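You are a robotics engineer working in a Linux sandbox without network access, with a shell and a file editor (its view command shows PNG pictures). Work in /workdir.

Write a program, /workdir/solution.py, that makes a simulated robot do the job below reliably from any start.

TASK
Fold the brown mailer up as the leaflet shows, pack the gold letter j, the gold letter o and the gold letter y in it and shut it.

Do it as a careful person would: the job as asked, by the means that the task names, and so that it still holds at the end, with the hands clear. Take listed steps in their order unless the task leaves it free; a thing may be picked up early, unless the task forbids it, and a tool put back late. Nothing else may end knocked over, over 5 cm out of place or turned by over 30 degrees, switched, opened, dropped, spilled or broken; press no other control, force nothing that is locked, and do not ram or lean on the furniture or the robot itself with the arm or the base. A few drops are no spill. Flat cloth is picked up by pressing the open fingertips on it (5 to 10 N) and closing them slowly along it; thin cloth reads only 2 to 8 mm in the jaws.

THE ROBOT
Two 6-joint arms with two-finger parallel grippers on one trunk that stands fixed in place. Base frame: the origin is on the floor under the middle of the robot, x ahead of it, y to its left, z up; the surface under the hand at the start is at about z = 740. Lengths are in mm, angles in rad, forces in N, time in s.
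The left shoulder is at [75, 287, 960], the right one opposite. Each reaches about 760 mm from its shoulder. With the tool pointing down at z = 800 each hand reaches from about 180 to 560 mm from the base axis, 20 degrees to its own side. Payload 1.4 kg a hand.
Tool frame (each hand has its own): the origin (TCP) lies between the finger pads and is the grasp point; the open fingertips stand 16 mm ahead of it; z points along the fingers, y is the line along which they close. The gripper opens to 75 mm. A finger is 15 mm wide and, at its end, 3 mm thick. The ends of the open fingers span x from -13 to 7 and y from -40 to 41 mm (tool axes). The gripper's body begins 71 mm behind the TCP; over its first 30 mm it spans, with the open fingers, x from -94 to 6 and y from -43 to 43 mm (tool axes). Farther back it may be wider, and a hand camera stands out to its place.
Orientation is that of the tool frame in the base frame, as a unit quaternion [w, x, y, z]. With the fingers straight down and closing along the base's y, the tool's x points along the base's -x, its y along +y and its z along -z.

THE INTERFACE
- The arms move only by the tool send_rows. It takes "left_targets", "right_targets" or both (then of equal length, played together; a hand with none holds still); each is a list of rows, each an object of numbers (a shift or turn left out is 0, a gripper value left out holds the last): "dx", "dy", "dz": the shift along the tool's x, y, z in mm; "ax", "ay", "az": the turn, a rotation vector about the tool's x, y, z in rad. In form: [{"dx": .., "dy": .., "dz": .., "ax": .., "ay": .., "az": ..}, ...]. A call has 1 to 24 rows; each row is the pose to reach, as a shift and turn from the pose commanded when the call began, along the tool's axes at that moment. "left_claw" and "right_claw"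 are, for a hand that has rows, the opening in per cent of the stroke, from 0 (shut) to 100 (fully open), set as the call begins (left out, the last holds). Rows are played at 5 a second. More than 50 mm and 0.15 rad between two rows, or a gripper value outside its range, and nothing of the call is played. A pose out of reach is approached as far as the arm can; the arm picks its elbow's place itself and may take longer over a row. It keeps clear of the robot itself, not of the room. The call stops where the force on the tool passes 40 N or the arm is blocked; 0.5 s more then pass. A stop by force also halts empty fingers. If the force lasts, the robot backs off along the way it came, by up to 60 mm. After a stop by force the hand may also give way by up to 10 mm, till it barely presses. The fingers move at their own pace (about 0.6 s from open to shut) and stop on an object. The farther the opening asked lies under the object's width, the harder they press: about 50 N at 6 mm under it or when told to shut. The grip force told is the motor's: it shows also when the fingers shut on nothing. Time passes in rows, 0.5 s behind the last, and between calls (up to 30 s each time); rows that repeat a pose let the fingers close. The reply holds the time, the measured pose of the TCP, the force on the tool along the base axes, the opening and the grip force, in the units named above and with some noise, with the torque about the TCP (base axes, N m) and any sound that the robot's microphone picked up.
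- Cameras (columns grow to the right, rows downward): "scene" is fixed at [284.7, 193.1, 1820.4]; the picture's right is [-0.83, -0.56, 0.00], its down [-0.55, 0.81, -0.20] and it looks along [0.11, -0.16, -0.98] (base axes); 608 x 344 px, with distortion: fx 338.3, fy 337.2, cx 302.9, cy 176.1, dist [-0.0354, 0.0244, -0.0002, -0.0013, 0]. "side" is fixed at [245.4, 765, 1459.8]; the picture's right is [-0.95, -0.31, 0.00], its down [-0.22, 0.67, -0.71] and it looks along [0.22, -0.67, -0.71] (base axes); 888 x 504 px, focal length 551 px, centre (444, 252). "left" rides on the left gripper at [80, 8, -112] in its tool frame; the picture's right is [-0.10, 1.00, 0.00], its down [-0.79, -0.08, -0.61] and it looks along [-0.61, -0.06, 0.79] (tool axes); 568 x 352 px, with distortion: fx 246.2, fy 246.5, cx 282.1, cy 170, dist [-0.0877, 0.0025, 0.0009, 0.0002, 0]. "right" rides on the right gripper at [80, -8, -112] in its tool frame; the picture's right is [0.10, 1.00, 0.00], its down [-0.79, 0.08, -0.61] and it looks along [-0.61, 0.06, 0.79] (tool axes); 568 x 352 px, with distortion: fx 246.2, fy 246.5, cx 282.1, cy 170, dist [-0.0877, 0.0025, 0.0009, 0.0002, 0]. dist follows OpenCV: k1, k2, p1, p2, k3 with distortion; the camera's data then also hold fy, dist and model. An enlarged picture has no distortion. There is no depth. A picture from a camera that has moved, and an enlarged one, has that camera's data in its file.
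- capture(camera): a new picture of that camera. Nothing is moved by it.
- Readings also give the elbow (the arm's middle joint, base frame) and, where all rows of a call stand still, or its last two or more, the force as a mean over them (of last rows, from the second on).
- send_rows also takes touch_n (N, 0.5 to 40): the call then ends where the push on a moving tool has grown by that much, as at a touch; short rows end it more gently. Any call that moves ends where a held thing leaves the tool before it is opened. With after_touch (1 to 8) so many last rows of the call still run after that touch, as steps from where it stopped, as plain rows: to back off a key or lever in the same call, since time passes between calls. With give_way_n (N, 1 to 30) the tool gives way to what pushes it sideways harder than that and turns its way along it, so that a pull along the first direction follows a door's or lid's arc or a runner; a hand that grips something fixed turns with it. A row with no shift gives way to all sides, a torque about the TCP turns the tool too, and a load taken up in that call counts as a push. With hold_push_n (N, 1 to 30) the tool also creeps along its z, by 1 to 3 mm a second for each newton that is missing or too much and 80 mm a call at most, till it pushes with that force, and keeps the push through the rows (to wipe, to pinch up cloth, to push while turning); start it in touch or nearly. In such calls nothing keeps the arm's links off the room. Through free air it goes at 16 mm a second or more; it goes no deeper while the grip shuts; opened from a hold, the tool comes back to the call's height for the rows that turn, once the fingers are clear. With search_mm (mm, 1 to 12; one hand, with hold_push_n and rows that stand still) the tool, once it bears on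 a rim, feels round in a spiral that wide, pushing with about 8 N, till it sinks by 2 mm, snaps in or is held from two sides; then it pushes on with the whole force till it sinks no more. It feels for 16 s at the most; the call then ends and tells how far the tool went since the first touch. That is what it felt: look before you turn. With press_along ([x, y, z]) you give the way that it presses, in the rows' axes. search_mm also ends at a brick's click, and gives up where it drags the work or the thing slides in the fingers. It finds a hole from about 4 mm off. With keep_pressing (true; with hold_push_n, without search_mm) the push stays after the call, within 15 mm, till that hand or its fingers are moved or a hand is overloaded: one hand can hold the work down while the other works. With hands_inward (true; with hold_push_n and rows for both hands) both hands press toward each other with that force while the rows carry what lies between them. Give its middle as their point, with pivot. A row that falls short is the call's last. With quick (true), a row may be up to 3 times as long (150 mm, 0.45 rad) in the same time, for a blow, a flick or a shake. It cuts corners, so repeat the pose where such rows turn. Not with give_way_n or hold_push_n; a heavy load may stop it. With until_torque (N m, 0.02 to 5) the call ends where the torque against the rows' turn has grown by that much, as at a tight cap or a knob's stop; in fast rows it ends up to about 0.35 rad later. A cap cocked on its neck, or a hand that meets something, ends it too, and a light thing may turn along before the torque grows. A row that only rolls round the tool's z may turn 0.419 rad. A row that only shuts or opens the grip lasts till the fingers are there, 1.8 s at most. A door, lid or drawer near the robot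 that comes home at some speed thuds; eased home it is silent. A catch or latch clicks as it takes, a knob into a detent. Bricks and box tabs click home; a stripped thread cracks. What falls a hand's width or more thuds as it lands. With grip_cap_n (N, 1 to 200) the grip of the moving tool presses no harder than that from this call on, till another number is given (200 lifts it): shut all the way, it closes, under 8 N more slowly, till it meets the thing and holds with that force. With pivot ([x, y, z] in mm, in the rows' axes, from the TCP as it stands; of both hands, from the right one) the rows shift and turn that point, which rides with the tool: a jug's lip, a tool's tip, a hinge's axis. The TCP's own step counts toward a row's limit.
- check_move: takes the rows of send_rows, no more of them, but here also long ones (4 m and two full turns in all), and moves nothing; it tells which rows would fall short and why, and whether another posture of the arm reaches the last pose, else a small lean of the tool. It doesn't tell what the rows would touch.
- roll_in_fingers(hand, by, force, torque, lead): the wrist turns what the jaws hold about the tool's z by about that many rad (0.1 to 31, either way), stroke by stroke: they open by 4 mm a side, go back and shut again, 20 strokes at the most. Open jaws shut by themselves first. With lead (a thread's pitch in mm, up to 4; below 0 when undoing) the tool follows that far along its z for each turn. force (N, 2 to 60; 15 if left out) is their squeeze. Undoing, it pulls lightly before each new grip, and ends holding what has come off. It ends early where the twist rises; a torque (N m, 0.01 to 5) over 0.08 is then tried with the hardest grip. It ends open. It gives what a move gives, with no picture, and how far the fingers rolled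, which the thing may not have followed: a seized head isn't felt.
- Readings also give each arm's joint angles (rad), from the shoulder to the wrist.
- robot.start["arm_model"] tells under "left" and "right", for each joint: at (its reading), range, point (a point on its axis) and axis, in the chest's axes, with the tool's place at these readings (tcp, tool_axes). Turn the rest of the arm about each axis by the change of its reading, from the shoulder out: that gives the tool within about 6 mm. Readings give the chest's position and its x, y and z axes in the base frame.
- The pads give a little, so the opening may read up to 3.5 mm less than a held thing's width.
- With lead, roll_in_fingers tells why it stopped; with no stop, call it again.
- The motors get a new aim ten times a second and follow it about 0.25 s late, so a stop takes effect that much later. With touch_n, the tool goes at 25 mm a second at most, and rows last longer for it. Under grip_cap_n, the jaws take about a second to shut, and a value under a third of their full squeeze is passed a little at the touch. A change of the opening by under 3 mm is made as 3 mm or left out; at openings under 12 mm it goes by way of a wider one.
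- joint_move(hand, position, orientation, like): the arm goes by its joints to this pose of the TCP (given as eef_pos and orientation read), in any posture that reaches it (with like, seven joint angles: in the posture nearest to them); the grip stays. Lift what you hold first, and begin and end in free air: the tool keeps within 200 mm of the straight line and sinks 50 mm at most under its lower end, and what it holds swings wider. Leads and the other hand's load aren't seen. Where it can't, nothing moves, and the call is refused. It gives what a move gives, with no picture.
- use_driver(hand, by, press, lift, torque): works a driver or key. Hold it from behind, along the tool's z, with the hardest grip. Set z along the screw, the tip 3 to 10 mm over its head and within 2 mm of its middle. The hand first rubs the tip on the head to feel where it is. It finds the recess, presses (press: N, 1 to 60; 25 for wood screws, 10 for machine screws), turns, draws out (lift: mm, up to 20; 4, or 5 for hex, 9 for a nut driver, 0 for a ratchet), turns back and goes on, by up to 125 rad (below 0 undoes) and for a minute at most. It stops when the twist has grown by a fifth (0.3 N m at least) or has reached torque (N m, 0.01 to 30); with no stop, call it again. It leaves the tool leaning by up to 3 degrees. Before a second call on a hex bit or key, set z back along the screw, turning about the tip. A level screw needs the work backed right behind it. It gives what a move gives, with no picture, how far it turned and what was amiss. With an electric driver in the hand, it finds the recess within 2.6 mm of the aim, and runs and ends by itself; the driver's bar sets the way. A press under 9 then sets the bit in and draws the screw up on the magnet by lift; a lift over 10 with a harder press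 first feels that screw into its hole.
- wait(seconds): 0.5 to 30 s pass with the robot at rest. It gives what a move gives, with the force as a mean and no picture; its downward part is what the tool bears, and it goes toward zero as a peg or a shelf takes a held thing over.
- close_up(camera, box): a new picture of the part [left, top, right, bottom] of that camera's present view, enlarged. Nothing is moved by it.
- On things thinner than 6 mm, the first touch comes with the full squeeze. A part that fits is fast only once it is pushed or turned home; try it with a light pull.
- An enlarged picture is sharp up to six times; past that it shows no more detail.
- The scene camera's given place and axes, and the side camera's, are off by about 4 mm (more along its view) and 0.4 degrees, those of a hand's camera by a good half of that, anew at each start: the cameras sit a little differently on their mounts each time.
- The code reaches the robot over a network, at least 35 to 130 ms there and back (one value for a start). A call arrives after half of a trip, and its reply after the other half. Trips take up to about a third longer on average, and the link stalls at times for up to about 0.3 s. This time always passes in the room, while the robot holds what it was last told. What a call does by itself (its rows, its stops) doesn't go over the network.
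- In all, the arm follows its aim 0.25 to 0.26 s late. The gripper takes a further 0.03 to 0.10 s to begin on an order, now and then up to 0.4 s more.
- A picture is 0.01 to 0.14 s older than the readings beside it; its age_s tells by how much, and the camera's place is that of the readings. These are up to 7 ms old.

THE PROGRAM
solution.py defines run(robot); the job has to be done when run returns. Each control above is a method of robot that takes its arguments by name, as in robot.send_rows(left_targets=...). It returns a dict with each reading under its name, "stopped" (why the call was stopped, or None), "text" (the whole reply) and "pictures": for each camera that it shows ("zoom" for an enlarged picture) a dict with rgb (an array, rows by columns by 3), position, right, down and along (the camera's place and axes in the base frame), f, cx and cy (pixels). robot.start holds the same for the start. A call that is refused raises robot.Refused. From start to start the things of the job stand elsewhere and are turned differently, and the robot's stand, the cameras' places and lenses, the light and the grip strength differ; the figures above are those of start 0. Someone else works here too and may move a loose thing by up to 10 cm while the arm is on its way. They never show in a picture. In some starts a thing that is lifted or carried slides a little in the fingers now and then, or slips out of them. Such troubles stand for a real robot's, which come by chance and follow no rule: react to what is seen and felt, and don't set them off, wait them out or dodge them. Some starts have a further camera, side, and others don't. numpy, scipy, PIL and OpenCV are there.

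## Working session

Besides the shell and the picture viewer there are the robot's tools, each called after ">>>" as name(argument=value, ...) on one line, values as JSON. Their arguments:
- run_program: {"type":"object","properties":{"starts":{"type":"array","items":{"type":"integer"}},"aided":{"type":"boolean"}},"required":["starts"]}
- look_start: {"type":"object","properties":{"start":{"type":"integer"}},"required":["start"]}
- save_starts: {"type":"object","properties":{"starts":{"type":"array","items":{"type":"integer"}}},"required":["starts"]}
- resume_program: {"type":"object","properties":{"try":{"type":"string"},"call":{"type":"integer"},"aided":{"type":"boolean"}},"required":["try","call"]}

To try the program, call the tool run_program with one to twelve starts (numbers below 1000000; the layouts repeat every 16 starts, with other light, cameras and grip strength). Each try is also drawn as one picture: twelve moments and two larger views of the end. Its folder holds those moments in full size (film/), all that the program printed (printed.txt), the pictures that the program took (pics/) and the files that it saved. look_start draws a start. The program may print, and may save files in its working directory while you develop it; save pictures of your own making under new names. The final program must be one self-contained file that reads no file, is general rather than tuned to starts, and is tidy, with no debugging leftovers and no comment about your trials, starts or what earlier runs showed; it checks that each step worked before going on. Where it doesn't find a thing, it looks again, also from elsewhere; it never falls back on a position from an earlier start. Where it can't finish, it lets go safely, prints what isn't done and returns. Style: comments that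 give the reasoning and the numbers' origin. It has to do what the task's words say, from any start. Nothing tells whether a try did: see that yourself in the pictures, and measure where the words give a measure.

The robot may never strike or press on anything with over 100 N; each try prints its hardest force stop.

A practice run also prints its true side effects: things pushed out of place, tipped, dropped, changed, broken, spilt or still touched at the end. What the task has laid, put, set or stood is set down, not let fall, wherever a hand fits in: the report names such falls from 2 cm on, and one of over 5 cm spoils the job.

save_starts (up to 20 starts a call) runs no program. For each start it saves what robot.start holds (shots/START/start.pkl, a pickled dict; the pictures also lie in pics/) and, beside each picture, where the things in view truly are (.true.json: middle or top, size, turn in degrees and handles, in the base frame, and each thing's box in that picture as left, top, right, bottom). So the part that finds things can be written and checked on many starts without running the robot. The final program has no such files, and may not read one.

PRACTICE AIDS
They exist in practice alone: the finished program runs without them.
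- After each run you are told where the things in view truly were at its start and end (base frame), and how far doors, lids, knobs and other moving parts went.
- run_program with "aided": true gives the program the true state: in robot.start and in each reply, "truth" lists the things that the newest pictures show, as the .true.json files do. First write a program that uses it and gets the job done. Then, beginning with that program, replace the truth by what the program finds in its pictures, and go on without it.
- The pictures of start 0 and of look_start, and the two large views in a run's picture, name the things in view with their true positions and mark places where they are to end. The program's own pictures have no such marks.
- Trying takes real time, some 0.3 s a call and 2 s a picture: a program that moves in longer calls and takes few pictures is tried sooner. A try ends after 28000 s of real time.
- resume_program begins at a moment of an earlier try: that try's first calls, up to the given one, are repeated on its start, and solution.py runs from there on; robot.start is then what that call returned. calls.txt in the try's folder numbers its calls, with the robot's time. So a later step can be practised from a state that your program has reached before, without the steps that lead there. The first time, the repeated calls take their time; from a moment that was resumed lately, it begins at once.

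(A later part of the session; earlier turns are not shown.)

```bash
cd /workdir/dev && cat k6_work.py
```

```text
from k5_letters import *  # DEV

U, V = np.array([1.0, 0, 0]), np.array([0, 1.0, 0])


def up(tool, height):
    return shifted(tool, [0, 0, height])


def crease_turn(name, degrees):
    """The motion that turns a panel about its crease, with its parent lying flat."""
    _, point, axis, _ = PANELS[name]
    return hinge(np.array([*point, CARD / 2]), (*axis, 0), degrees * DEG)


def lid_places(lid, tuck):
    """Poses of the lid and the tuck on the folded box."""
    places = panel_poses({"back": 90, "lid": lid, "tuck": tuck})
    return places["lid"], places["tuck"]


class Work:
    """Motions of the hands, given in the mailer's frame."""

    def __init__(self, hands, box):
        self.hands, self.left, self.right = hands, hands.left, hands.right
        self.box = box
        self.angles = {}
        self.note = lambda *a, **k: None  # DEV

    def go(self, arm, tools, speed=100.0, jaws=None, **options):
        tools = tools if isinstance(tools, list) else [tools]
        return self.hands.move(arm, [self.box @ tool for tool in tools], speed, jaws, **options)

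    def where(self, arm):
        return inv(self.box) @ arm.tool

    def bearing(self, arm, tool, newtons, point=None, sideways=(0, 0, 0)):
        """The pose to command so that the hand stays at tool and bears down with that force."""
        tool = self.box @ tool
        point = apply(tool, [0, 0, FINGERTIP]) if point is None else apply(self.box, point)
        return inv(self.box) @ pressed(arm.side, tool, newtons * self.box[:3, :3] @ (np.array([0, 0, -1]) + sideways), point)

    def clearance(self, arm, tool, opening, load):
        """Distance from the hand at tool to the raised panels and to the other hand."""
        other = self.right if arm is self.left else self.left
        points = apply(tool, np.r_[hand_points(opening), load])
        to_hand = cKDTree(apply(self.where(other), hand_points(other.width))).query(points)[0].min() - 6
        return min(card_clearance(points, self.angles), to_hand, points[:, 2].min(),
                   wrist_clearance(tool, self.where(other)) + 10)

    def travel(self, arm, tool, jaws=None, load=np.zeros((0, 3)), speed=220):
        """Through free air, by the first of some ways round that keeps the hand 15 mm off everything,
        or, near the ends, no closer than it is there.  The jaws shut on leaving, or open on arrival."""
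        start = inv(self.box) @ arm.aim
        ends = [(end[:3, 3], self.clearance(arm, end, arm.width, load) - 3) for end in (start, tool)]

        def spare(place):
            wanted = min(15, *(room + 0.15 * np.linalg.norm(place[:3, 3] - at) for at, room in ends))
            return self.clearance(arm, place, arm.width, load) - wanted

        detours = [(0, 0, 0), (0, 0, 40), (0, 80, 0), (0, 0, 90), (0, 100, 50), (-60, 0, 50), (0, 190, 0), (-60, 130, 60),
                   (0, 0, 150), (0, 190, 90), (-60, 260, 40)]
        offsets = [np.multiply(detour, [1, arm.side, 1]) for detour in detours]
        ways = []
        for i, k in sorted(itertools.product(range(len(offsets)), repeat=2), key=sum):
            stops = [self.box @ t for t in (start, shifted(start, offsets[i]), shifted(tool, offsets[k]), tool)]
            if min(arm.margin(stop) for stop in stops[1:3]) < min(0.03, arm.margin(stops[0]), arm.margin(stops[3])):
                continue
            path = stops[:2] + arm.swing_path(*stops[1:3]) + stops[3:]
            ways.append((min(spare(inv(self.box) @ between(a, b, share)) for a, b in zip(path, path[1:])
                             for share in np.linspace(0, 1, int(np.linalg.norm(a[:3, 3] - b[:3, 3]) / 14) + 2)[1:]), path))
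            if ways[-1][0] >= 0:
                break
        room, path = max(ways, key=lambda way: way[0])
        self.note("travel", room=room, a=ends[0][1], b=ends[1][1], tried=len(ways))  # DEV
        shutting = jaws is not None and jaws < arm.width
        why = self.hands.move(arm, path[1:], speed, **({"jaws": jaws, "grip_cap_n": 200} if shutting else {}))
        if arm.adrift and not why:
            self.hands.jump(arm, path[-1])
        if jaws is not None and not shutting:
            self.go(arm, tool, jaws=jaws, grip_cap_n=200)
        return why

    def approach(self, arm, tool, jaws=None):
        self.travel(arm, tool, jaws)
        self.look()

    def park(self, arm):
        self.travel(arm, inv(self.box) @ pose([170, 540 * arm.side, 1000], attitude(50 * arm.side)))

    def choose(self, arm, choices, plan, enough=0.15):
        """The first choice whose poses all leave the arm some room, or else the one that leaves most."""
        other = (self.right if arm is self.left else self.left).aim
        best = (-np.inf, None)
        for choice in choices:
            room = min(min(arm.margin(self.box @ tool), wrist_clearance(self.box @ tool, other) / 150)
                       for tool in plan(choice))
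            best = max(best, (room, choice), key=lambda entry: entry[0])
            if room > enough:
                break
        return best[1]

    def hold_down(self, arm, point, banks=(40, 25, 10)):
        def plan(choice):
            tool = tip_at(point, attitude(0, choice[0], -arm.side * choice[1]), x=5 * np.sign(choice[0]))
            return [up(tool, 70), up(tool, 8), self.bearing(arm, up(tool, 2), 12)]

        path = plan(self.choose(arm, [(lean, bank) for bank in banks for lean in (10, 22, 34, 0, -12, 44)], plan))
        self.approach(arm, path[0], jaws=0)
        self.go(arm, path[1:])
        self.note("hold")  # DEV

    def lift_off(self, arm, height=90):
        self.go(arm, [up(self.where(arm), 4), up(self.where(arm), height)], 150)

    def straddle(self, name, u, length, turn=52):
        arm, side = self.left, name[1]
        crease = abs(PANELS[name][1][1])
        opening = min(length + 4, 75)
        foot = np.array([u, side * (crease + length - opening), CARD])

        def plan(lean):
            axes = attitude(0, lean, -side * np.degrees(CARD / opening))
            tool = tip_at([u, side * (crease + length), 0], axes, x=6 * np.sign(lean), y=side * opening / 2)
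            near = [shifted(tool, [0, side * out, z]) for out, z in ((12, 70), (12, 8), (12, -1), (-3, -1))]
            return near + [self.bearing(arm, crease_turn(name, a) @ tool, 20, foot) for a in np.linspace(0, turn, 6)]

        path = plan(self.choose(arm, (15, 22, 30, 38, 8, 0, -8), plan))
        self.approach(arm, path[0], jaws=opening)
        self.go(arm, path[1])
        self.go(arm, path[2:5], 40)
        self.go(arm, path[4], jaws=0, grip_cap_n=7.5, rest=1)
        self.note("grip")  # DEV
        self.go(arm, path[5:], 70)
        self.note("raised", name)  # DEV
        self.go(arm, path[-1], jaws=75, grip_cap_n=200, rest=1)
        self.go(arm, [up(self.where(arm), 8), up(self.where(arm), 30)])
        self.travel(arm, up(path[0], 15))
        self.angles[name] = 20
        self.note("free", name)  # DEV

    def fold_ear(self, arm, name):
        side = name[1]
        u = 88 if name[0] == "back ear" else -84

        def plan(choice):
            lean, bank, end_bank = choice

            def finger(angle, radius, below, up_finger=0):
                axes = attitude(0, lean, -side * np.interp(angle, (60, 130), (bank, end_bank)))
                point = apply(crease_turn(name, angle), [u, side * (EAR_V + radius), CARD / 2 - below])
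                return tip_at(point + up_finger * axes[:, 2], axes)

            scoop = [finger(a, EAR_END - EAR_V, 0, 12) for a in (18, 27, 36, 45, 55)]
            beside = shifted(scoop[0], [0, side * 18, 0])
            return ([up(beside, 70), beside] + scoop
                    + [finger(a, 45, 4.5) for a in (75, 100, 120, 140, 160, 172, 183, 160, 135, 110, 85, 70)]
                    + [up(finger(70, 52, 4.5), 50)])

        path = plan(self.choose(arm, [(lean, *banks) for banks in ((22, 0), (12, -10), (40, 40))
                                      for lean in (15, 25, 35, 5, -5)], plan))
        self.approach(arm, path[0], jaws=0)
        self.go(arm, path[1:7], 70)
        self.note("scooped", name)  # DEV
        self.go(arm, path[7:14], 80, rest=1)
        self.note("over", name)  # DEV
        self.go(arm, path[14:], 100)
        self.angles[name] = 89
        self.note("free", name)  # DEV

    def ear_grip(self, name, wall_angle, lean, reach=(44, 48)):
        """Tool pose with the jaws on a standing ear."""
        wall = PANELS[name][0]
        u = WALL_U + reach[0]
        point = apply(crease_turn(wall, wall_angle), [u if wall == "back" else -u, name[1] * EAR_V, reach[1]])
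        return pose(point, attitude(0, lean))

    def slide(self, arm, tool, goal):
        """Carry the mailer over the table, gripped at tool, until its frame is at goal."""
        start = self.box
        self.hands.move(arm, [between(start, goal, k) @ tool for k in np.linspace(0, 1, 6)[1:]], 70, rest=1)
        self.box = goal

    def pinch(self, arm, tool, above):
        self.approach(arm, above, jaws=34)
        self.go(arm, tool, 100)
        self.go(arm, tool, jaws=0, grip_cap_n=25, rest=1)
        self.note("pinch")  # DEV

    def let_go(self, arm, height=75):
        self.go(arm, self.where(arm), jaws=30, grip_cap_n=200)
        self.lift_off(arm, height)

    def raise_wall(self, wall, enough):
        """Pinch the wall's left ear and turn the hand with it about the crease.  The wrist has 50 to 60 degrees
        for that; each stroke leaves the wall higher, and the last one keeps hold of it."""
        arm, way = self.left, 1 if wall == "back" else -1
        for stroke in range(6):
            start = self.angles.get(wall, 0)

            def plan(choice):
                lean, turn = choice
                grip = self.ear_grip((wall + " ear", 1), start, lean, (54, 34))
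                above = pose(grip[:3, 3] + [0, 0, 50], attitude(0, lean + 8 * way))
                return [above] + [crease_turn(wall, a) @ grip for a in np.linspace(0, turn, 6)]

            def last_lean(angle):
                return np.interp(angle, (50, 90), (48, 56) if wall == "back" else (-44, -26))

            choices = [(last_lean(start + turn) - way * (turn + spare), turn)
                       for turn in np.arange(min(93 - start, 72), 20, -3) for spare in (0, 4, 8, 12)]
            lean, turn = self.choose(arm, choices, plan, 0.05)
            path = plan((lean, turn))
            self.pinch(arm, path[1], path[0])
            self.go(arm, path[2:], 60, rest=1)
            top = self.angles[wall] = start + turn
            self.note("wall %d+%d lean %d" % (start, turn, lean), "box", wall, "lid", (wall + " ear", 1))  # DEV
            if top >= enough:
                return
            rest = self.angles[wall] = 0.6 * (top - 15) - (7 if wall == "back" else 0)
            self.go(arm, [crease_turn(wall, a - start) @ path[1] for a in np.linspace(top, rest, 5)], 70)
            self.let_go(arm, 50)
        raise Unfinished(f"the {wall} wall could not be raised")

    def flap_point(self, side, angles, along, below):
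        """A point on the side flap's inner wall, at a distance along it from its crease."""
        place = panel_poses(dict(zip((("outer", side), ("rim", side), ("inner", side)), angles)))["inner", side]
        return apply(place, [0, side * (INNER_V + along), CARD / 2 - below])

    def raise_flap(self, arm, peak):
        side = arm.side
        rest = 0.6 * (peak - 15) - 2

        def plan(lean):
            def finger(angles, along, below, up_finger=0):
                axes = attitude(0, lean, -side * 42)
                return tip_at(self.flap_point(side, angles, along, below) + up_finger * axes[:, 2], axes)

            scoop = [finger(a, 70, 0, 14) for a in ((0, 0, 15), (3, 1, 20), (10, 4, 24), (20, 8, 28))]
            beside = shifted(scoop[0], [0, side * 28, 0])
            push = [finger((a, 5 + a / 8, 27 + a / 10), 48, 4.5) for a in np.linspace(35, peak, 4)]
            back = [finger(a, 48, 4.5) for a in ((peak - 20, 10, 28), (rest + 3, 4, 22), (rest - 8, 0, 18))]
            return [up(beside, 70), beside] + scoop + push + back + [shifted(back[-1], [0, side * 45, 20]),
                                                                     shifted(back[-1], [0, side * 45, 80])]

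        path = plan(self.choose(arm, (10, 20, 30, 0), plan))
        self.approach(arm, path[0], jaws=0)
        self.go(arm, path[1:6], 70)
        self.note("scooped", *[(n, side) for n in ("outer", "rim", "inner")])  # DEV
        self.go(arm, path[6:10], 90)
        self.note("flap up", "box", *[(n, side) for n in ("outer", "rim", "inner")])  # DEV
        self.go(arm, path[10:], 120)
        self.angles.update({("outer", side): rest, ("rim", side): 1, ("inner", side): 22})
        self.note("free", *[(n, side) for n in ("outer", "rim", "inner")])  # DEV

    def prop_walls(self):
        """The left hand raises each wall in turn; the right hand's fingers take it over, lying across its ear."""
        holder, helper = self.right, self.left
        axes = attitude(-90, -38)
        edge = np.array([-27, 0, -1])

        def finger(angle, tilt, newtons):
            spot = apply(crease_turn("front", angle), [-WALL_U - 70.9, -EAR_V, 27])
            tool = hinge(spot, V, -tilt * DEG) @ pose(spot - axes @ (edge + [0, -35.5, 0]), axes)
            return self.bearing(holder, tool, newtons, spot + [0 if tilt else 35, 0, 0])

        self.raise_wall("front", 74)
        angle = self.angles["front"]
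        self.travel(holder, up(finger(angle, 10, 0), 45), jaws=66)
        self.go(holder, [up(finger(angle, 10, 0), 10), finger(angle, 10, 7)], 50, rest=1)
        self.note("front held", "box", "front", ("front ear", -1))  # DEV
        self.let_go(helper, 50)
        self.go(holder, [finger(a, 10, 9) for a in np.linspace(angle, 92, 4)], 40, rest=1)
        self.angles["front"] = 90
        self.note("front up", "box", "front", ("front ear", -1))  # DEV
        self.raise_wall("back", 86)
        self.go(holder, finger(92, 0, 16), 30, rest=1)
        for _ in range(2):
            self.note("both held", "box", "front", "back", ("front ear", -1), ("back ear", -1))  # DEV
            here = self.where(holder)
            self.go(holder, self.bearing(holder, here, 16, apply(here, edge)), 30, rest=1)
        self.let_go(helper, 100)
        self.angles["back"] = 90
        self.go(helper, shifted(self.where(helper), [0, 110, 15]), 150)
        self.note("helper off", "box", "front", "back", "lid", ("front ear", 1), ("back ear", 1))  # DEV

    def wall_grip(self, side, bank=0.0):
        """Tool pose with the jaws deep over a side wall; a positive bank has the fingertips outward."""
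        return tip_at([-18, side * 95, 22], attitude(0, 16, side * bank))

    def roll_flap(self, arm, side):
        names = [(n, side) for n in ("outer", "rim", "inner")]

        def hand(angles, along, opening, bank, down=0.0, inward=0.0):
            spot = self.flap_point(side, angles, along, 1.5) - 22 * U
            tool = tip_at(spot, attitude(0, 16, -side * bank), y=-side * (opening / 2 + 1.5))
            return self.bearing(arm, tool, 1, spot, [0, -side * inward, 1 - down])

        rise = [hand((a, 2, 21), np.interp(a, (20, 50), (55, 19)), 34, 26)
                for a in np.linspace(self.angles["outer", side] - 6, 86, 6)]
        start = shifted(rise[0], [0, side * 25, 0])
        self.approach(arm, up(start, 100), jaws=34)
        self.go(arm, [start] + rise, 80)
        self.note("up", "box", *names)  # DEV
        for angles, newtons in (((90, 8, 28), 3), ((90, 15, 35), 6), ((90, 25, 41), 8), ((90, 40, 42), 8), ((90, 55, 42), 8)):
            total = (angles[1] + angles[2]) * DEG
            self.angles.update(dict(zip(names, angles)))
            self.go(arm, hand(angles, 18, 34, 26, newtons * np.sin(total), newtons * np.cos(total)), 50, rest=2)
            self.note("roll", *names)  # DEV
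        for rim, inner, along, bank, down in ((70, 43, 19, 24, 8), (88, 44, 22, 16, 8), (85, 55, 40, 8, 1), (80, 72, 62, 0, 0)):
            lead = self.flap_point(side, (90, rim, inner), along, 1.5)
            opening = (SIDE_V + 1 - side * lead[1]) / np.cos(bank * DEG)
            self.angles.update(dict(zip(names, (90, rim, inner))))
            self.go(arm, hand((90, rim, inner), along, opening, bank, down), 50, jaws=opening, rest=1)
            self.note("fold", *names)  # DEV
        self.go(arm, up(self.wall_grip(side), -5), jaws=0, grip_cap_n=25, rest=3)
        self.note("shut", "box", *names)  # DEV

    def seat_tabs(self, arm, side, clicks):
        """Rolling the clamped hand shears the inner wall down along the outer one, a millimetre a stroke."""
        for stroke in range(7):
            if stroke:
                self.go(arm, self.where(arm), jaws=arm.width + 8, grip_cap_n=200, rest=1)
            self.go(arm, self.wall_grip(side, -4), 60, rest=1)
            self.go(arm, self.wall_grip(side, -4), jaws=0, grip_cap_n=200, rest=3)
            self.go(arm, [self.bearing(arm, self.wall_grip(side, bank), 10) for bank in (0, 4, 8, 12)], 25, rest=2)
            self.note("rolled", "box", *[(n, side) for n in ("outer", "rim", "inner")])  # DEV
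            self.go(arm, self.where(arm), 40)
            if self.hands.clicks - clicks >= 2:
                break
        self.angles.update({(name, side): 90 for name in ("outer", "rim", "inner")})

    def leave_wall(self, arm):
        self.go(arm, self.where(arm), jaws=26, grip_cap_n=200, rest=1)
        self.go(arm, self.wall_grip(arm.side), 50)
        self.go(arm, up(self.wall_grip(arm.side), 90), 150)

    def lid_path(self, side):
        """From before the upright lid, past the tuck's side edge, to where the jaws lie on the lid itself."""
        return [tip_at([u, side * v, z], attitude(-side * 90, lean, side * bank))
                for u, v, z, lean, bank in ((5, 128, 215, 42, 12), (WALL_U, 108, 212, 42, 8), (WALL_U, 70, 198, 45, 3),
                                            (WALL_U, 52, 181, 45, 0))]

    def hold_lid(self, arm):
        path = self.lid_path(arm.side)
        self.approach(arm, path[0], jaws=44)
        self.go(arm, path[1:], 120)
        self.go(arm, path[-1], jaws=0, grip_cap_n=40, rest=2)
        self.note("lid held", "box", "lid", "tuck")  # DEV

    def release_lid(self, arm):
        self.go(arm, self.where(arm), jaws=44, grip_cap_n=200, rest=1)
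        self.go(arm, self.lid_path(arm.side)[::-1], 150)

    def fold_wing(self, arm):
        side = arm.side

        def plan(bank):
            def finger(angle, gap=0.0):
                axes = attitude(0, np.interp(angle, (0, 80, 165), (0, 12, 56)), -side * bank)
                place = panel_poses({"back": 90, ("wing", side): angle})["wing", side]
                normal = -place[:3, 2]
                spot = apply(place, [LID_U + 68, side * (WING_V + 44), -gap])
                return tip_at(spot + normal * (np.abs(normal @ axes[:, :2]) @ [6.5, 3]), axes)

            behind = finger(0, 14)
            return ([shifted(finger(60), [35, side * 90, 20]), shifted(behind, [0, side * 45, 10]), behind]
                    + [finger(a) for a in (0, 20, 40, 60, 80, 100, 120, 140, 160, 176)] + [finger(176, -9)]
                    + [finger(a) for a in (160, 140, 120, 100, 80)] + [shifted(finger(80), [-10, side * 70, 15])])

        path = plan(self.choose(arm, (45, 55, 35, 25), plan))
        self.approach(arm, path[0], jaws=0)
        self.go(arm, path[1:4], 120)
        self.go(arm, path[4:8], 80)
        self.note("wing 80", "box", "lid", ("wing", side))  # DEV
        self.go(arm, path[8:14], 80, rest=1)
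        self.note("wing over", "box", "lid", ("wing", side))  # DEV
        self.go(arm, path[14:], 100)
        self.angles["wing", side] = 89
        self.note("free", "box", "lid", ("wing", side))  # DEV

    def crease_tuck(self, arm):
        grip = tip_at([WALL_U, arm.side * 58, 233], attitude(-arm.side * 90, 70))

        def turned(lid, tuck, newtons):
            place = lid_places(lid, tuck)[1]
            return self.bearing(arm, place @ inv(lid_places(0, 0)[1]) @ grip, newtons, apply(place, [TUCK_U, 0, 0]))

        self.go(arm, self.where(arm), jaws=24, grip_cap_n=200, rest=1)
        self.go(arm, grip)
        self.go(arm, grip, jaws=0, grip_cap_n=40, rest=2)
        self.go(arm, [turned(-4 * k, 102 * k, 6) for k in np.linspace(0, 1, 9)], 80, rest=1)
        self.note("tuck", "box", "lid", "tuck")  # DEV
        self.angles["tuck"] = 46
        self.go(arm, [turned(-3, 85, 5), turned(-2, 65, 4), turned(0, 46, 0)], 90, rest=1)
        self.go(arm, self.where(arm), jaws=30, grip_cap_n=200, rest=1)
        self.go(arm, shifted(self.where(arm), [0, arm.side * 60, 10]), 100)
        self.note("free", "box", "lid", "tuck")  # DEV

    def follow(self, arm, steps, speed=50.0, slack=np.zeros(3)):
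        """steps: (tool, force on the work, its point, jaws).  What the hand falls short by is added to the next
        step, since the joints' friction and the card's stiffness are known only roughly."""
        for tool, force, point, jaws in steps:
            self.go(arm, shifted(self.bearing(arm, tool, 1, point, force + np.array([0, 0, 1])), slack), speed, jaws, rest=1)
            slack = np.clip(slack + 0.8 * (tool[:3, 3] - self.where(arm)[:3, 3]), -14, 14)
            self.note("follow %s" % slack.round(), "box", "lid", "tuck")  # DEV
        return slack

    def shut_lid(self, arm):
        def contacts(lid, tuck):
            on_lid, on_tuck = lid_places(lid, tuck)
            return apply(on_lid, [TUCK_U - 36, 0, 0]), apply(on_tuck, [TUCK_U + 42, 0, 0])

        def finger(spot, front, opening, tilt, newtons, slant):
            """The front (+1) or the rear (-1) fingertip at a spot."""
            tool = tip_at(spot, attitude(-arm.side * 90, 18, arm.side * tilt), x=7, y=-front * arm.side * opening / 2)
            return tool, newtons * np.array([np.sin(slant * DEG), 0, -np.cos(slant * DEG)]), spot, opening

        def astride(lid):
            rear, front = contacts(lid, 117)
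            return finger(front, 1, np.linalg.norm(rear - front), np.degrees(np.arctan2(*(rear - front)[[2, 0]])), 4, 0)

        start = finger(contacts(0, self.angles["tuck"])[1], 1, 56, 14, 0, 0)[0]
        self.approach(arm, shifted(start, [-20, arm.side * 110, 18]), jaws=56)
        self.go(arm, up(start, 18))
        slack = self.follow(arm, [(up(start, 8), np.zeros(3), None, None)])
        slack = self.follow(arm, [finger(contacts(lid, tuck)[1], 1, 56, *rest) for lid, tuck, *rest in (
            (3, 60, 14, 1.5, 0), (9, 76, 10, 3, 3), (12, 92, 4, 4.5, 10), (12, 106, -3, 5, 14), (12, 115, -9, 5, 16))], slack=slack)
        slack = self.follow(arm, [astride(lid) for lid in (13, 24, 36, 48, 57, 63, 67, 67)], slack=slack)
        self.angles.update(lid=67, tuck=105)
        self.follow(arm, [finger(contacts(lid, 0)[0], -1, opening, tilt, newtons, lid - 85) for lid, opening, tilt, newtons in (
            (68, 49, 25, 4), (70, 70, 6, 5), (78, 70, 0, 6), (86, 70, 0, 7), (90, 70, 0, 14))], slack=slack)
        self.go(arm, [self.where(arm), up(self.where(arm), 15)], 25)
        self.lift_off(arm, 70)
        self.note("off", "box", "lid", "tuck")  # DEV
```

```bash
cd /workdir/dev && cat k5_letters.py k7_job.py xlib.py x20.py shot.py mk.sh
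```

```text
from k4_arm import *  # DEV

# --------------------------------------------------------------------------
# The letters: flat prisms whose strokes have round ends.  Their centre lines
# were measured on enlarged pictures; a letter's frame lies on its underside.
# --------------------------------------------------------------------------

LETTER_THICK, STROKE = 16.0, 7.7


def centre_line(corners):
    return np.concatenate([np.linspace(a, b, int(np.hypot(*np.subtract(a, b)) / 1.2) + 2)
                           for a, b in zip(corners, corners[1:])])


LETTERS = {
    "j": centre_line([(14.3, 20.8), (14.3, -8), (12, -15), (7, -19.5), (0, -20.8), (-7, -19.5), (-12, -15), (-14.3, -9)]),
    "o": centre_line([(14.8 * np.cos(a), 20.8 * np.sin(a)) for a in np.linspace(0, 2 * np.pi, 25)]),
    "y": centre_line([(0, -20.8), (0, -0.5), (14.8, 20.8), (0, -0.5), (-14.8, 20.8)]),
}
PAD = np.array([-3.5, 0, 8.5])         # middle of the part of a finger that meets a letter (tool axes)


def letter_points(name, place):
    return apply(place, np.c_[LETTERS[name][::3], np.zeros(len(LETTERS[name][::3]))])


def letter_grips(name):
    """(cost, frame, width) of grips from outside; the jaws close along the frame's y.
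    A grip is good if the pads meet square faces, also when they are 4 mm off."""
    grips = []
    for turn in range(0, 180, 15):
        along, across = (LETTERS[name] @ rz(turn * DEG)[:2, :2]).T

        def contacts(at):
            past_pad = np.maximum(np.abs(along - at) - 10, 0)
            bulge = np.where(past_pad < STROKE, np.sqrt(np.abs(STROKE ** 2 - past_pad ** 2)), -np.inf)
            low, high = np.argmin(across - bulge), np.argmax(across + bulge)
            return across[low] - bulge[low], across[high] + bulge[high], max(past_pad[[low, high]]) / STROKE

        found = []
        for at in np.arange(along.min() + 2, along.max() - 1, 2.0):
            low, high, slant = np.array([contacts(at + off) for off in (0, -4, 4)]).T
            if slant[0] < 0.3 and slant.max() < 0.6 and np.ptp(high - low) < 5:
                width = high[0] - low[0]
                frame = pose(matrix=rz(turn * DEG)) @ pose([at, (low[0] + high[0]) / 2, 0])
                found.append((2 * slant.mean() + abs(at) / 60 + max(width - 45, 0) / 25, frame, width))
        for narrow in (True, False):
            grips += sorted((g for g in found if (g[2] < 30) == narrow), key=lambda g: g[0])[:1]
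    return grips


def hand_points(opening):
    """Points on the hand's edges (tool axes): fingers, slide, motor, and the camera on its stick."""
    points = []
    for z in np.arange(FINGERTIP, -69, -8.4):
        thick = max(3 + 0.152 * (FINGERTIP - z), 6.5 - 0.44 * (z + 7))
        slanted = max(-6 - 1.24 * (FINGERTIP - z), -94)
        points += [[x, s * (opening / 2 + y), z] for x in (slanted, slanted / 2, 7) for y in (0, thick) for s in (1, -1)]
    points += [[x, y, -76] for x in (-94, -44, 6) for y in (-45, 0, 45)]
    points += [[-44 + 32 * np.cos(a), 32 * np.sin(a), z] for a in np.arange(8) * np.pi / 4 for z in (-110, -160, -210)]
    points += [[x, y, z] for x in (20, 36, 53, 70, 86, 102) for y in (-20, 20) for z in (-105, -135)]
    return np.array(points)


def wall_clearance(points):
    """Least distance of points (mailer's frame; last but one axis) to the standing walls, lid and wings."""
    points = np.abs(points) * [0, 1, 0] + points * [1, 0, 1]
    slabs = (([-63, 0, 0], [-60, 100, 78]), ([-63, 90, 0], [63, 100, 78]), ([60, 0, 0], [63, 90, 266]),
             ([60, 0, 78], [63, WING_END, 192]))
    return np.min([np.linalg.norm(np.maximum(np.maximum(low - points, points - high), 0), axis=-1).min(-1)
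                   for low, high in slabs], 0)


def gap_to(points, others):
    """Least level distance from points (last but one axis) to the strokes of other letters."""
    if not others:
        return np.full(points.shape[:-2], 50.0)
    distance = cKDTree(np.concatenate(others)[:, :2]).query(points[..., :2])[0]
    return distance.min(-1) - STROKE


def pad_at(frame, lean, height=LETTER_THICK / 2 + 2):
    axes = attitude(0, lean)
    return frame @ pose([0, 0, height] - axes @ PAD, axes)


def backed_off(tool, distance):
    return tool @ pose([0, 0, -distance])


def pick_choices(arm, name, letter, box, others):
    """(cost, frame on the letter, width, lean) of the ways in which the arm can take a letter, best first."""
    choices = []
    for cost, grip, width in letter_grips(name):
        points = hand_points(min(width + 22, 75))
        for frame in (grip, grip @ pose(matrix=rz(np.pi))):
            for lean in (5, 15, 25, 33, 40, 46):
                tool = pad_at(letter @ frame, lean)
                if inverse(arm.side, tool)[1] < 0:
                    continue
                room = min(arm.margin(t) for t in (tool, backed_off(tool, 95)))
                placed = apply(tool, points)
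                free = min(gap_to(placed[placed[:, 2] < letter[2, 3] + LETTER_THICK + 3], others),
                           *(wall_clearance(apply(inv(box) @ backed_off(tool, d), points)) - 6 for d in (0, 50, 95)))
                if room > 0.02 and free > 2:
                    choices.append((cost + abs(lean - 25) / 30 + max(0.15 - room, 0) * 10 + max(8 - free, 0) / 4,
                                    frame, width, lean))
    return sorted(choices, key=lambda choice: choice[0])


def place_choice(arm, name, frame, width, lean, box, slot, packed):
    """(cost, tool, the letter's pose) in the mailer's frame for setting a held letter down near v = slot.
    It stays 12 mm off the walls, where wings and tuck come down.  The fingers are thick at their roots,
    so near a side wall they have to lean toward it; the letter then settles by up to a centimetre."""
    spots = np.array([(u, v, CARD) for u in range(-36, 37, 6) for v in slot + np.arange(-32, 33, 4)])
    points = hand_points(width + 10)
    held = inv(pad_at(frame, lean))
    rim = np.concatenate([letter_points(name, held @ pose(STROKE * rz(a)[:, 0])) for a in np.arange(6) * np.pi / 3])
    best = (np.inf, None, None)
    for heading in range(-105, 106, 15):
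        lying = pose(matrix=rz(heading * DEG)) @ inv(frame)
        strokes = letter_points(name, lying) + spots[:, None]
        inside = np.min([strokes[..., 0] + 60, 66 - strokes[..., 0], 90 - np.abs(strokes[..., 1])], 0).min(1) - STROKE
        cost = (np.maximum(13 - inside, 0) / 2 + np.maximum(5 - gap_to(strokes, packed) + STROKE, 0) / 3
                + ((lying[1, 3] + spots[:, 1] - slot) / 7) ** 2)
        good = np.argsort(cost)[:50]
        for tilt, bank in itertools.product((0, -8, 8, -16, 16), (0, 9, 17, 25) if slot else (0, -9, 9)):
            axes = attitude(heading, lean + tilt, bank * np.sign(slot + 1))
            tool = pose(-axes @ PAD, axes)
            tool[2, 3] -= apply(tool, np.r_[rim, points[:12]])[:, 2].min()
            slanted = (tilt ** 2 + bank ** 2) / 20 ** 2
            if cost[good[0]] + slanted > best[0] or inverse(arm.side, box @ shifted(tool, [0, slot, 0]))[1] < -0.2:
                continue
            hand = apply(tool, points) + spots[good, None]
            low = hand[:, hand[0, :, 2] < CARD + LETTER_THICK + 3]
            total = (cost[good] + slanted + np.maximum(14 - wall_clearance(hand), 0) ** 2 / 16
                     + np.maximum(3 - gap_to(low, packed), 0) / 3)
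            for k in np.argsort(total)[:8]:
                if total[k] >= best[0]:
                    break
                there = shifted(tool, spots[good[k]])
                room = min(inverse(arm.side, box @ shifted(there, [0, 0, z]))[1] for z in (0, 100))
                price = total[k] + max(0.2 - room, 0) * 12
                if room > 0.08 and price < best[0]:
                    best = (price, there, shifted(lying, spots[good[k]]))
    return best
from k6_work import *  # DEV

FLOOR_HOLD = (25, 12)


def station(x, y, degrees):
    return pose([x, y, TABLE], rz(degrees * DEG))


class Job(Work):
    def carry_by_ear(self, goal):
        grip = self.ear_grip(("back ear", 1), 0, 15)
        self.pinch(self.left, grip, up(grip, 70))
        self.slide(self.left, grip, goal)
        self.let_go(self.left)
        self.look()

    def first_ear(self):
        left, right = self.left, self.right
        self.hold_down(right, [0, -235, CARD])
        self.straddle(("back ear", 1), 90, 57.3)
        self.fold_ear(left, ("back ear", 1))
        self.lift_off(right)
        self.park(right)
        self.carry_by_ear(station(np.clip(self.box[0, 3], 355, 405), max(self.box[1, 3] + 15, 200), 0))

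    def stand_ears(self):
        left, right = self.left, self.right
        self.straddle(("inner", 1), -20, 72.4, 48)
        self.straddle(("inner", -1), 0, 72.4, 48)
        self.straddle(("back ear", -1), 90, 57.3)
        self.straddle(("front ear", -1), -82, 57.3)
        self.straddle(("front ear", 1), -82, 57.3)
        self.hold_down(right, [0, -140, CARD], (22, 10))
        self.fold_ear(left, ("front ear", 1))
        self.lift_off(right)
        self.park(right)
        self.hold_down(left, [-20, 60, CARD])
        self.fold_ear(right, ("front ear", -1))
        self.fold_ear(right, ("back ear", -1))
        self.lift_off(left)

    def crease_flaps(self):
        left, right = self.left, self.right
        self.park(left)
        self.hold_down(right, [-10, -20, CARD], FLOOR_HOLD)
        self.raise_flap(left, 92)
        self.lift_off(right)
        self.park(right)
        self.hold_down(left, [-10, 20, CARD], FLOOR_HOLD)
        self.raise_flap(right, 52)
        self.lift_off(left)
        self.park(right)
        self.carry_by_ear(station(380, 190, 22))

    def left_wall(self):
        self.prop_walls()
        clicks = self.hands.clicks
        self.roll_flap(self.left, 1)
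        self.seat_tabs(self.left, 1, clicks)

    def right_wall(self):
        left, right = self.left, self.right
        self.lift_off(right, 70)
        self.go(right, shifted(self.where(right), [0, -120, 60]), 150)
        self.go(left, self.wall_grip(1), 60, rest=1)
        self.go(left, self.wall_grip(1), jaws=0, grip_cap_n=40, rest=2)
        self.look()
        self.slide(left, self.where(left), station(380, 168, 22))
        clicks = self.hands.clicks
        self.roll_flap(right, -1)
        self.seat_tabs(right, -1, clicks)
        self.leave_wall(right)
        self.park(right)
        self.look()
        self.slide(left, self.where(left), station(378, 145, 0))
        self.leave_wall(left)
        self.park(left)
        self.look()

    def plan_packing(self, name, slots, packed):
        """(cost, slot, arm, grip frame, width, lean, tool when set down, the letter's pose then)."""
        others = [letter_points(n, place) for n, place in self.letters.items() if n != name]
        plans = []
        for arm in (self.right, self.left):
            choices = pick_choices(arm, name, self.letters[name], self.box, others)
            choices = [c for c in choices if c[2] < 25][:3] + [c for c in choices if c[2] >= 25][:4]
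            for slot, (cost, *grip) in itertools.product(slots, choices):
                price, *placing = place_choice(arm, name, *grip, self.box, slot, packed)
                plans.append((cost + price, slot, arm, *grip, *placing))
            if any(plan[0] < 10 for plan in plans):
                break
        return sorted((plan for plan in plans if plan[0] < np.inf), key=lambda plan: plan[0])

    def pack_letters(self):
        self.find_letters()
        costs = {(name, plan[1]): plan[0] for name in LETTERS for plan in self.plan_packing(name, (54, 0, -54), [])[::-1]}
        slots = min(itertools.permutations((54, 0, -54)), key=lambda s: sum(costs.get(key, 50) for key in zip(LETTERS, s)))
        packed = []
        for name, slot in zip(LETTERS, slots):
            packed.append(letter_points(name, self.pack(name, slot, packed)))
        self.park(self.right)
        self.park(self.left)

    def pack(self, name, slot, packed):
        cost, _, arm, frame, width, lean, down, lying = self.plan_packing(name, [slot], packed)[0]
        self.note("plan %s %.1f slot %d w%d lean %d" % (name, cost, slot, width, lean), arm=arm)  # DEV

        def grip():
            return inv(self.box) @ pad_at(self.letters[name] @ frame, lean)

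        self.travel(arm, backed_off(grip(), 95), min(width + 22, 75))
        self.letters[name] = self.see_letter(arm, name)
        self.follow(arm, [(backed_off(grip(), distance), np.zeros(3), None, None) for distance in (30, 0)], 90)
        self.go(arm, self.where(arm), jaws=0, grip_cap_n=25, rest=2)
        self.note("grip " + name)  # DEV
        self.go(arm, up(grip(), 30))
        load = letter_points(name, inv(pad_at(frame, lean))) * 1.25
        self.travel(arm, up(down, 100), load=load, speed=170)
        self.follow(arm, [(up(down, height), np.zeros(3), None, None) for height in (85, 20, -1)], 90)
        self.note("down " + name)  # DEV
        self.go(arm, inv(self.box) @ arm.aim, jaws=width + 10, grip_cap_n=200, rest=1)
        self.go(arm, [backed_off(self.where(arm), 20), up(down, 100)], 120)
        self.see_letter(arm, name)
        del self.letters[name]
        return lying

    def fold_wings(self):
        left, right = self.left, self.right
        self.hold_lid(left)
        self.fold_wing(right)
        self.park(right)
        self.release_lid(left)
        self.park(left)
        self.hold_lid(right)
        self.fold_wing(left)
        self.park(left)
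        self.look()
        self.crease_tuck(right)
        self.park(right)

    def close_lid(self):
        self.shut_lid(self.left)
        self.angles.update(lid=90, tuck=90)
        self.park(self.left)
        self.look()

    STAGES = ("first_ear", "stand_ears", "crease_flaps", "left_wall", "right_wall", "pack_letters", "fold_wings", "close_lid")
from k7_job import *  # DEV
import pickle, time, os, sys
np.set_printoptions(precision=1,suppress=True,linewidth=200)
SHORT={'front wall':'F','back wall':'B','lid':'Lid','tuck flap':'Tk','front ear':'fe','back ear':'be','outer wall':'o','wall top':'t','inner wall':'i','lid wing':'w'}
def tstate(truth,only=None):
    out=[]
    for t in truth or []:
        n=t['name'].replace('brown mailer ','')
        if 'now' in t:
            p=''
            if n.startswith('left '): p='L';n=n[5:]
            if n.startswith('right '): p='R';n=n[6:]
            out.append('%s%s=%.0f'%(p,SHORT[n],t['now']))
        elif n=='brown mailer': out.insert(0,'box%s y%.0f t%.0f'%([int(x) for x in t['centre']],t['yaw']+90,t['tilt']))
    if only: out=[o for o in out if o.split('=')[0].split('[')[0] in only.split()]
    return ' '.join(out[:1]+sorted(out[1:]))
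def truth_box(truth):
    T={t['name']:t for t in truth}; c=np.array(T['brown mailer']['centre'])
    return pose([c[0],c[1],TABLE],rz((T['brown mailer']['yaw']+90)*DEG))
def calibrate0(H,box):
    for arm,other in((H.left,H.right),(H.right,H.left)):
        s=arm.side
        H.jump(other,pose([200,-s*520,1000],DOWN))
        n=0
        for (hd,ln,bk,du,dv,dist) in [(-20,0,0,30,0,300),(-70,10,0,0,40,260),(20,-15,15,40,-40,280),(-45,25,-15,0,-40,260),(-30,-20,0,40,60,250),(-60,-10,20,40,-60,270),(0,15,-15,0,-80,260),(-40,0,0,0,-100,260),(-40,20,0,0,-60,300)]:
            R=attitude(hd*s,ln,bk*s); look=R@[-.35,0,.94]
            cam=apply(box,[du,-dv*s,0])-look*dist
            T=pose(cam-R@[80,0,-112],R)
            if arm.margin(T)<.1 or T[2,3]<830: continue
            H.jump(arm,T); H.take(H.robot.wait(seconds=.5)); p=H.picture(arm.hand)
            v0=inv(arm.camera(p))@box
            view,info,sup=fit_flat_blank(p,v0,(25,15,8,4,3))
            e=untwist(inv(arm.camera(p)@inv(arm.tool)@arm.tool)@box@inv(view))
            if sup>50: arm.add_sighting(p,box,view,info); n+=1
            print(arm.hand,sup,'innov',e[:3],np.degrees(e[3:]))
            if n>=6: break
        H.jump(arm,pose([200,s*520,1000],DOWN))
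def save(H,name,**kw):
    r=H.robot; H.robot=None; rep=H.reply; H.reply=None
    pickle.dump((dict(L=H.left.__dict__,R=H.right.__dict__),kw),open(name+'.pkl','wb')); H.robot=r; H.reply=rep
def load(robot,path):
    H=Hands.__new__(Hands); H.robot=robot; d,kw=pickle.load(open(path,'rb'))
    H.left=Arm.__new__(Arm); H.left.__dict__=d['L']; H.right=Arm.__new__(Arm); H.right.__dict__=d['R']; H.stopped=None; H.clicks=0
    return H,kw
def zoom(H,cam,P,half,start=None):
    c=CAMS[cam]; u=pixels(c,apply(inv(camera_pose(c)),P)); h,w=c['rgb'].shape[:2]
    hp=half*c['f']/np.linalg.norm(np.array(P)-c['position'])
    b=[max(u[0]-hp*w/h,0),max(u[1]-hp,0),min(u[0]+hp*w/h,w),min(u[1]+hp,h)]
    return H.robot.close_up(camera=cam,box=[float(x) for x in b])
CAMS={}
def _tipat(P,R,y=0.,x=0.):
    return pose(np.asarray(P,float)-R@[x,y,16],R)
def look(H,P=None,half=150,cams=('side',)):
    tr=[]
    for c in cams:
        r=zoom(H,c,P,half) if P is not None else H.robot.capture(camera=c)
        tr+=[t for t in r['truth'] if t['name'] not in [a['name'] for a in tr]]
    return tstate(tr)
def extra(r):
    known=('time_s','left_eef','left_ori','left_wrist','left_ft','left_wid','left_grasp','left_joint a','left_elbow','right_eef','right_ori','right_wrist','right_ft','right_wid','right_grasp','right_joint a','right_elbow','chest','left joints allow','right joints allow')
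    return ' | '.join(l for l in r['text'].split('\n') if l and not l.startswith(known))
def chk(H,arm,T):
    s=untwist(inv(arm.command)@arm.reading_for(T))
    r=H.robot.check_move(**{arm.hand+'_targets':[dict(zip(("dx", "dy", "dz", "ax", "ay", "az"), s.tolist()))]})
    return r['text']
LOG=[]
def log(H):
    for a in (H.left,H.right):
        LOG.append((a.side,a.command.copy(),a.read.copy(),a.force.copy(),np.array(H.reply[a.hand+'_ft_torque'])))
def dump(): pickle.dump(LOG,open('log.pkl','wb'))

CODE={'front':'F','back':'B','lid':'Lid','tuck':'Tk','front ear':'fe','back ear':'be','outer':'o','rim':'t','inner':'i','wing':'w'}
def code(n): return CODE[n] if isinstance(n,str) and n in CODE else n if isinstance(n,str) else ('L' if n[1]>0 else 'R')+CODE[n[0]]
class DevJob(Job):
    def setup(W,robot,calls):
        W.calls=calls; W.shots=[]; W.last='left'; W.dry=getattr(robot,'dry',0) is True; W.truth=None; W.quiet=('grip','hold','scooped','free')
        if W.dry: robot.work=W
        if W.dry and os.environ.get('CARD'): W.bearing=lambda arm,tool,*a,**k: tool
        class Count:
            def __getattr__(s,n):
                f=getattr(robot,n)
                if not callable(f) or n=='Refused': return f
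                def g(**k):
                    W.calls+=1; r=f(**k)
                    for h in('left','right'):
                        if h+'_targets' in k: W.last=h
                    if 'click' in r['text'].lower() or 'thud' in r['text'].lower() or r['stopped'] or 'out of reach' in r['text']: print('  *',W.calls,extra(r)[:130])
                    if r.get('truth'): W.truth=r['truth']
                    return r
                return g
        W.hands.robot=Count(); W.note=W.devnote
    def devnote(W,tag,*names,arm=None,**k):
        if tag=='travel':
            if k['room']<0 or k['tried']>25: print('  travel tight',W.calls,{a:round(float(b)) for a,b in k.items()},file=sys.stderr if W.dry else sys.stdout)
            return
        if tag in W.quiet: return
        a=arm or getattr(W.hands,W.last); names=' '.join(code(n) for n in names)
        print(W.calls,tag,a.hand[0],apply(W.where(a),[0,0,16]).round(),'F',(W.box[:3,:3].T@a.force).round(),'w',a.width,tstate(W.hands.reply.get('truth'),names) if names else '')
    def record(W,kind,p,truth,**kw):
        p=dict(p); p['rgb']=cv2.imencode('.png',p['rgb'])[1]
        W.shots.append(dict(kind=kind,call=W.calls,stage=getattr(W,'stage',''),pic=p,truth=truth,box=W.box.copy(),angles=dict(W.angles),
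            arms={a.hand:dict(read=a.read.copy(),command=a.command.copy(),width=a.width,errors=a.errors.copy(),mount=a.mount) for a in(W.left,W.right)},**kw))
        pickle.dump(W.shots[-1],open('shot%03d.pkl'%W.calls,'wb'))
    def scene_zoom(W,P):
        c=CAMS['scene']; u=pixels(c,apply(inv(camera_pose(c)),P)); h,w=c['rgb'].shape[:2]
        b=np.r_[np.maximum(u.min(0)-14,0),np.minimum(u.max(0)+14,[w,h])]
        return W.hands.robot.close_up(camera='scene',box=b.tolist())
class Aided(DevJob):
    def look(W):
        r=W.scene_zoom(np.concatenate([apply(W.box@M,np.c_[PANELS[n][3],np.zeros(len(PANELS[n][3]))]) for n,M in panel_poses(W.angles).items()]))
        W.record('look',r['pictures']['zoom'],r['truth'])
        if any(t['name']=='brown mailer' for t in r['truth']):
            b=truth_box(r['truth']); d=untwist(inv(W.box)@b)[[0,1,5]]*[1,1,57.3]; W.box=b
            if np.abs(d).max()>3: print(W.calls,' box off',d)
    def letter_truth(W,truth):
        return {t['name'][-1]:pose(np.array(t['centre'])-[0,0,8],rz(t['yaw']*DEG)) for t in truth if 'letter' in t['name']}
    def find_letters(W):
        if W.dry:
            import lay; W.letters=W.letter_truth(lay.things(int(os.environ.get('START',10))).values())
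        r=W.hands.robot.capture(camera='scene'); W.letters=W.letter_truth(r['truth']) or W.letters; W.record('scene',r['pictures']['scene'],r['truth'])
        r=W.scene_zoom(np.concatenate([letter_points(n,p) for n,p in W.letters.items()])); W.record('letters',r['pictures']['zoom'],r['truth'])
    def see_letter(W,arm,name):
        W.hands.take(W.hands.robot.wait(seconds=.5)); r=W.hands.robot.capture(camera=arm.hand); W.record('hand',r['pictures'][arm.hand],r['truth'],hand=arm.hand,name=name)
        T=W.letter_truth(r['truth']); print(' letters',{n:(apply(inv(W.box),p[:3,3]).round().tolist()) for n,p in T.items()})
        return T.get(name,W.letters[name])
def fresh(robot,cls):
    H=Hands(robot); H.reply=robot.start; CAMS.update({c:p for c,p in robot.start['pictures'].items() if c in('scene','side')})
    W=cls(H,pose([350,150,TABLE])); W.setup(robot,0); return W
def begin(robot,path,cls):
    H,kw=load(robot,path); CAMS.update(kw['cams']); W=cls(H,kw['box']); W.angles=kw.get('angles',{}); W.__dict__.update(kw.get('more',{}))
    H.left.adrift=H.right.adrift=False; H.reply=robot.start; W.setup(robot,kw.get('calls',38)); return W
def keep(W,name):
    save(W.hands,name,box=W.box,cams=CAMS,angles=W.angles,calls=W.calls,more={k:v for k,v in W.__dict__.items() if k in('scene','scene_error','letters')})
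    print('== kept',name,'call',W.calls,tstate(W.truth))
def stages(W,first=0,last=8):
    for st in W.STAGES[first:last]:
        W.stage=st; getattr(W,st)(); keep(W,st)
def snap(W,P=(0,0,40),half=150,cam='side'):
    r=zoom(W.hands,cam,apply(W.box,P),half); print('snap',tstate(r['truth']))
from xlib import *  # DEV
def run(robot):
    W=fresh(robot,Aided); H=W.hands
    if W.dry:
        import lay; W.box=truth_box(lay.things(int(os.environ.get('START',10))).values())
        W.park(W.left); W.park(W.right)
    else:
        for a in (W.right,W.left): H.jump(a,pose([170,540*a.side,1000],attitude(50*a.side)))
        r=H.robot.capture(camera='scene'); W.box=truth_box(r['truth']); W.record('scene',r['pictures']['scene'],r['truth']); W.look()
        calibrate0(H,W.box); W.park(W.left); W.park(W.right); keep(W,'cal')
    stages(W)
import pickle,sys,cv2,numpy as np,glob
def load(f):
    d=pickle.load(open(f,'rb')); d['pic']['rgb']=cv2.imdecode(d['pic']['rgb'],1); return d
def sheet(ims,out,cols=4,cell=400):
    rows=(len(ims)+cols-1)//cols; M=np.zeros((rows*cell,cols*cell,3),np.uint8)
    for i,(t,m) in enumerate(ims):
        k=cell/max(m.shape[:2]); m=cv2.resize(np.ascontiguousarray(m),None,fx=k,fy=k,interpolation=cv2.INTER_AREA)[:cell,:cell].copy(); cv2.putText(m,str(t),(3,14),0,.5,(255,255,0),1)
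        M[i//cols*cell:i//cols*cell+m.shape[0],i%cols*cell:i%cols*cell+m.shape[1]]=m
    cv2.imwrite(out,M[...,::-1])
if __name__=='__main__':
    fs=sorted(glob.glob('/workdir/runs/%s/shot*.pkl'%sys.argv[1])); a,b=int(sys.argv[2]),int(sys.argv[3])
    fs=[f for f in fs if a<=int(f[-7:-4])<=b]
    sheet([(f[-7:-4],load(f)['pic']['rgb']) for f in fs],'/workdir/pics/m.png',int(sys.argv[4]),int(sys.argv[5])); print(len(fs),load(fs[0])['pic']['rgb'].shape)
#!/bin/bash
# mk.sh xN.py [pkl]: build a dev solution (keeps DEV notes) and dry-run it
cd /workdir/dev; cat $(ls k[0-9]_*.py) xlib.py $1 | grep -v '^from [kx][0-9l].*# DEV$' > ../solution.py
python3 dry.py ${START:-10} ${2:-$(grep -o "/workdir/runs/[^']*pkl" $1 | head -1)}
```

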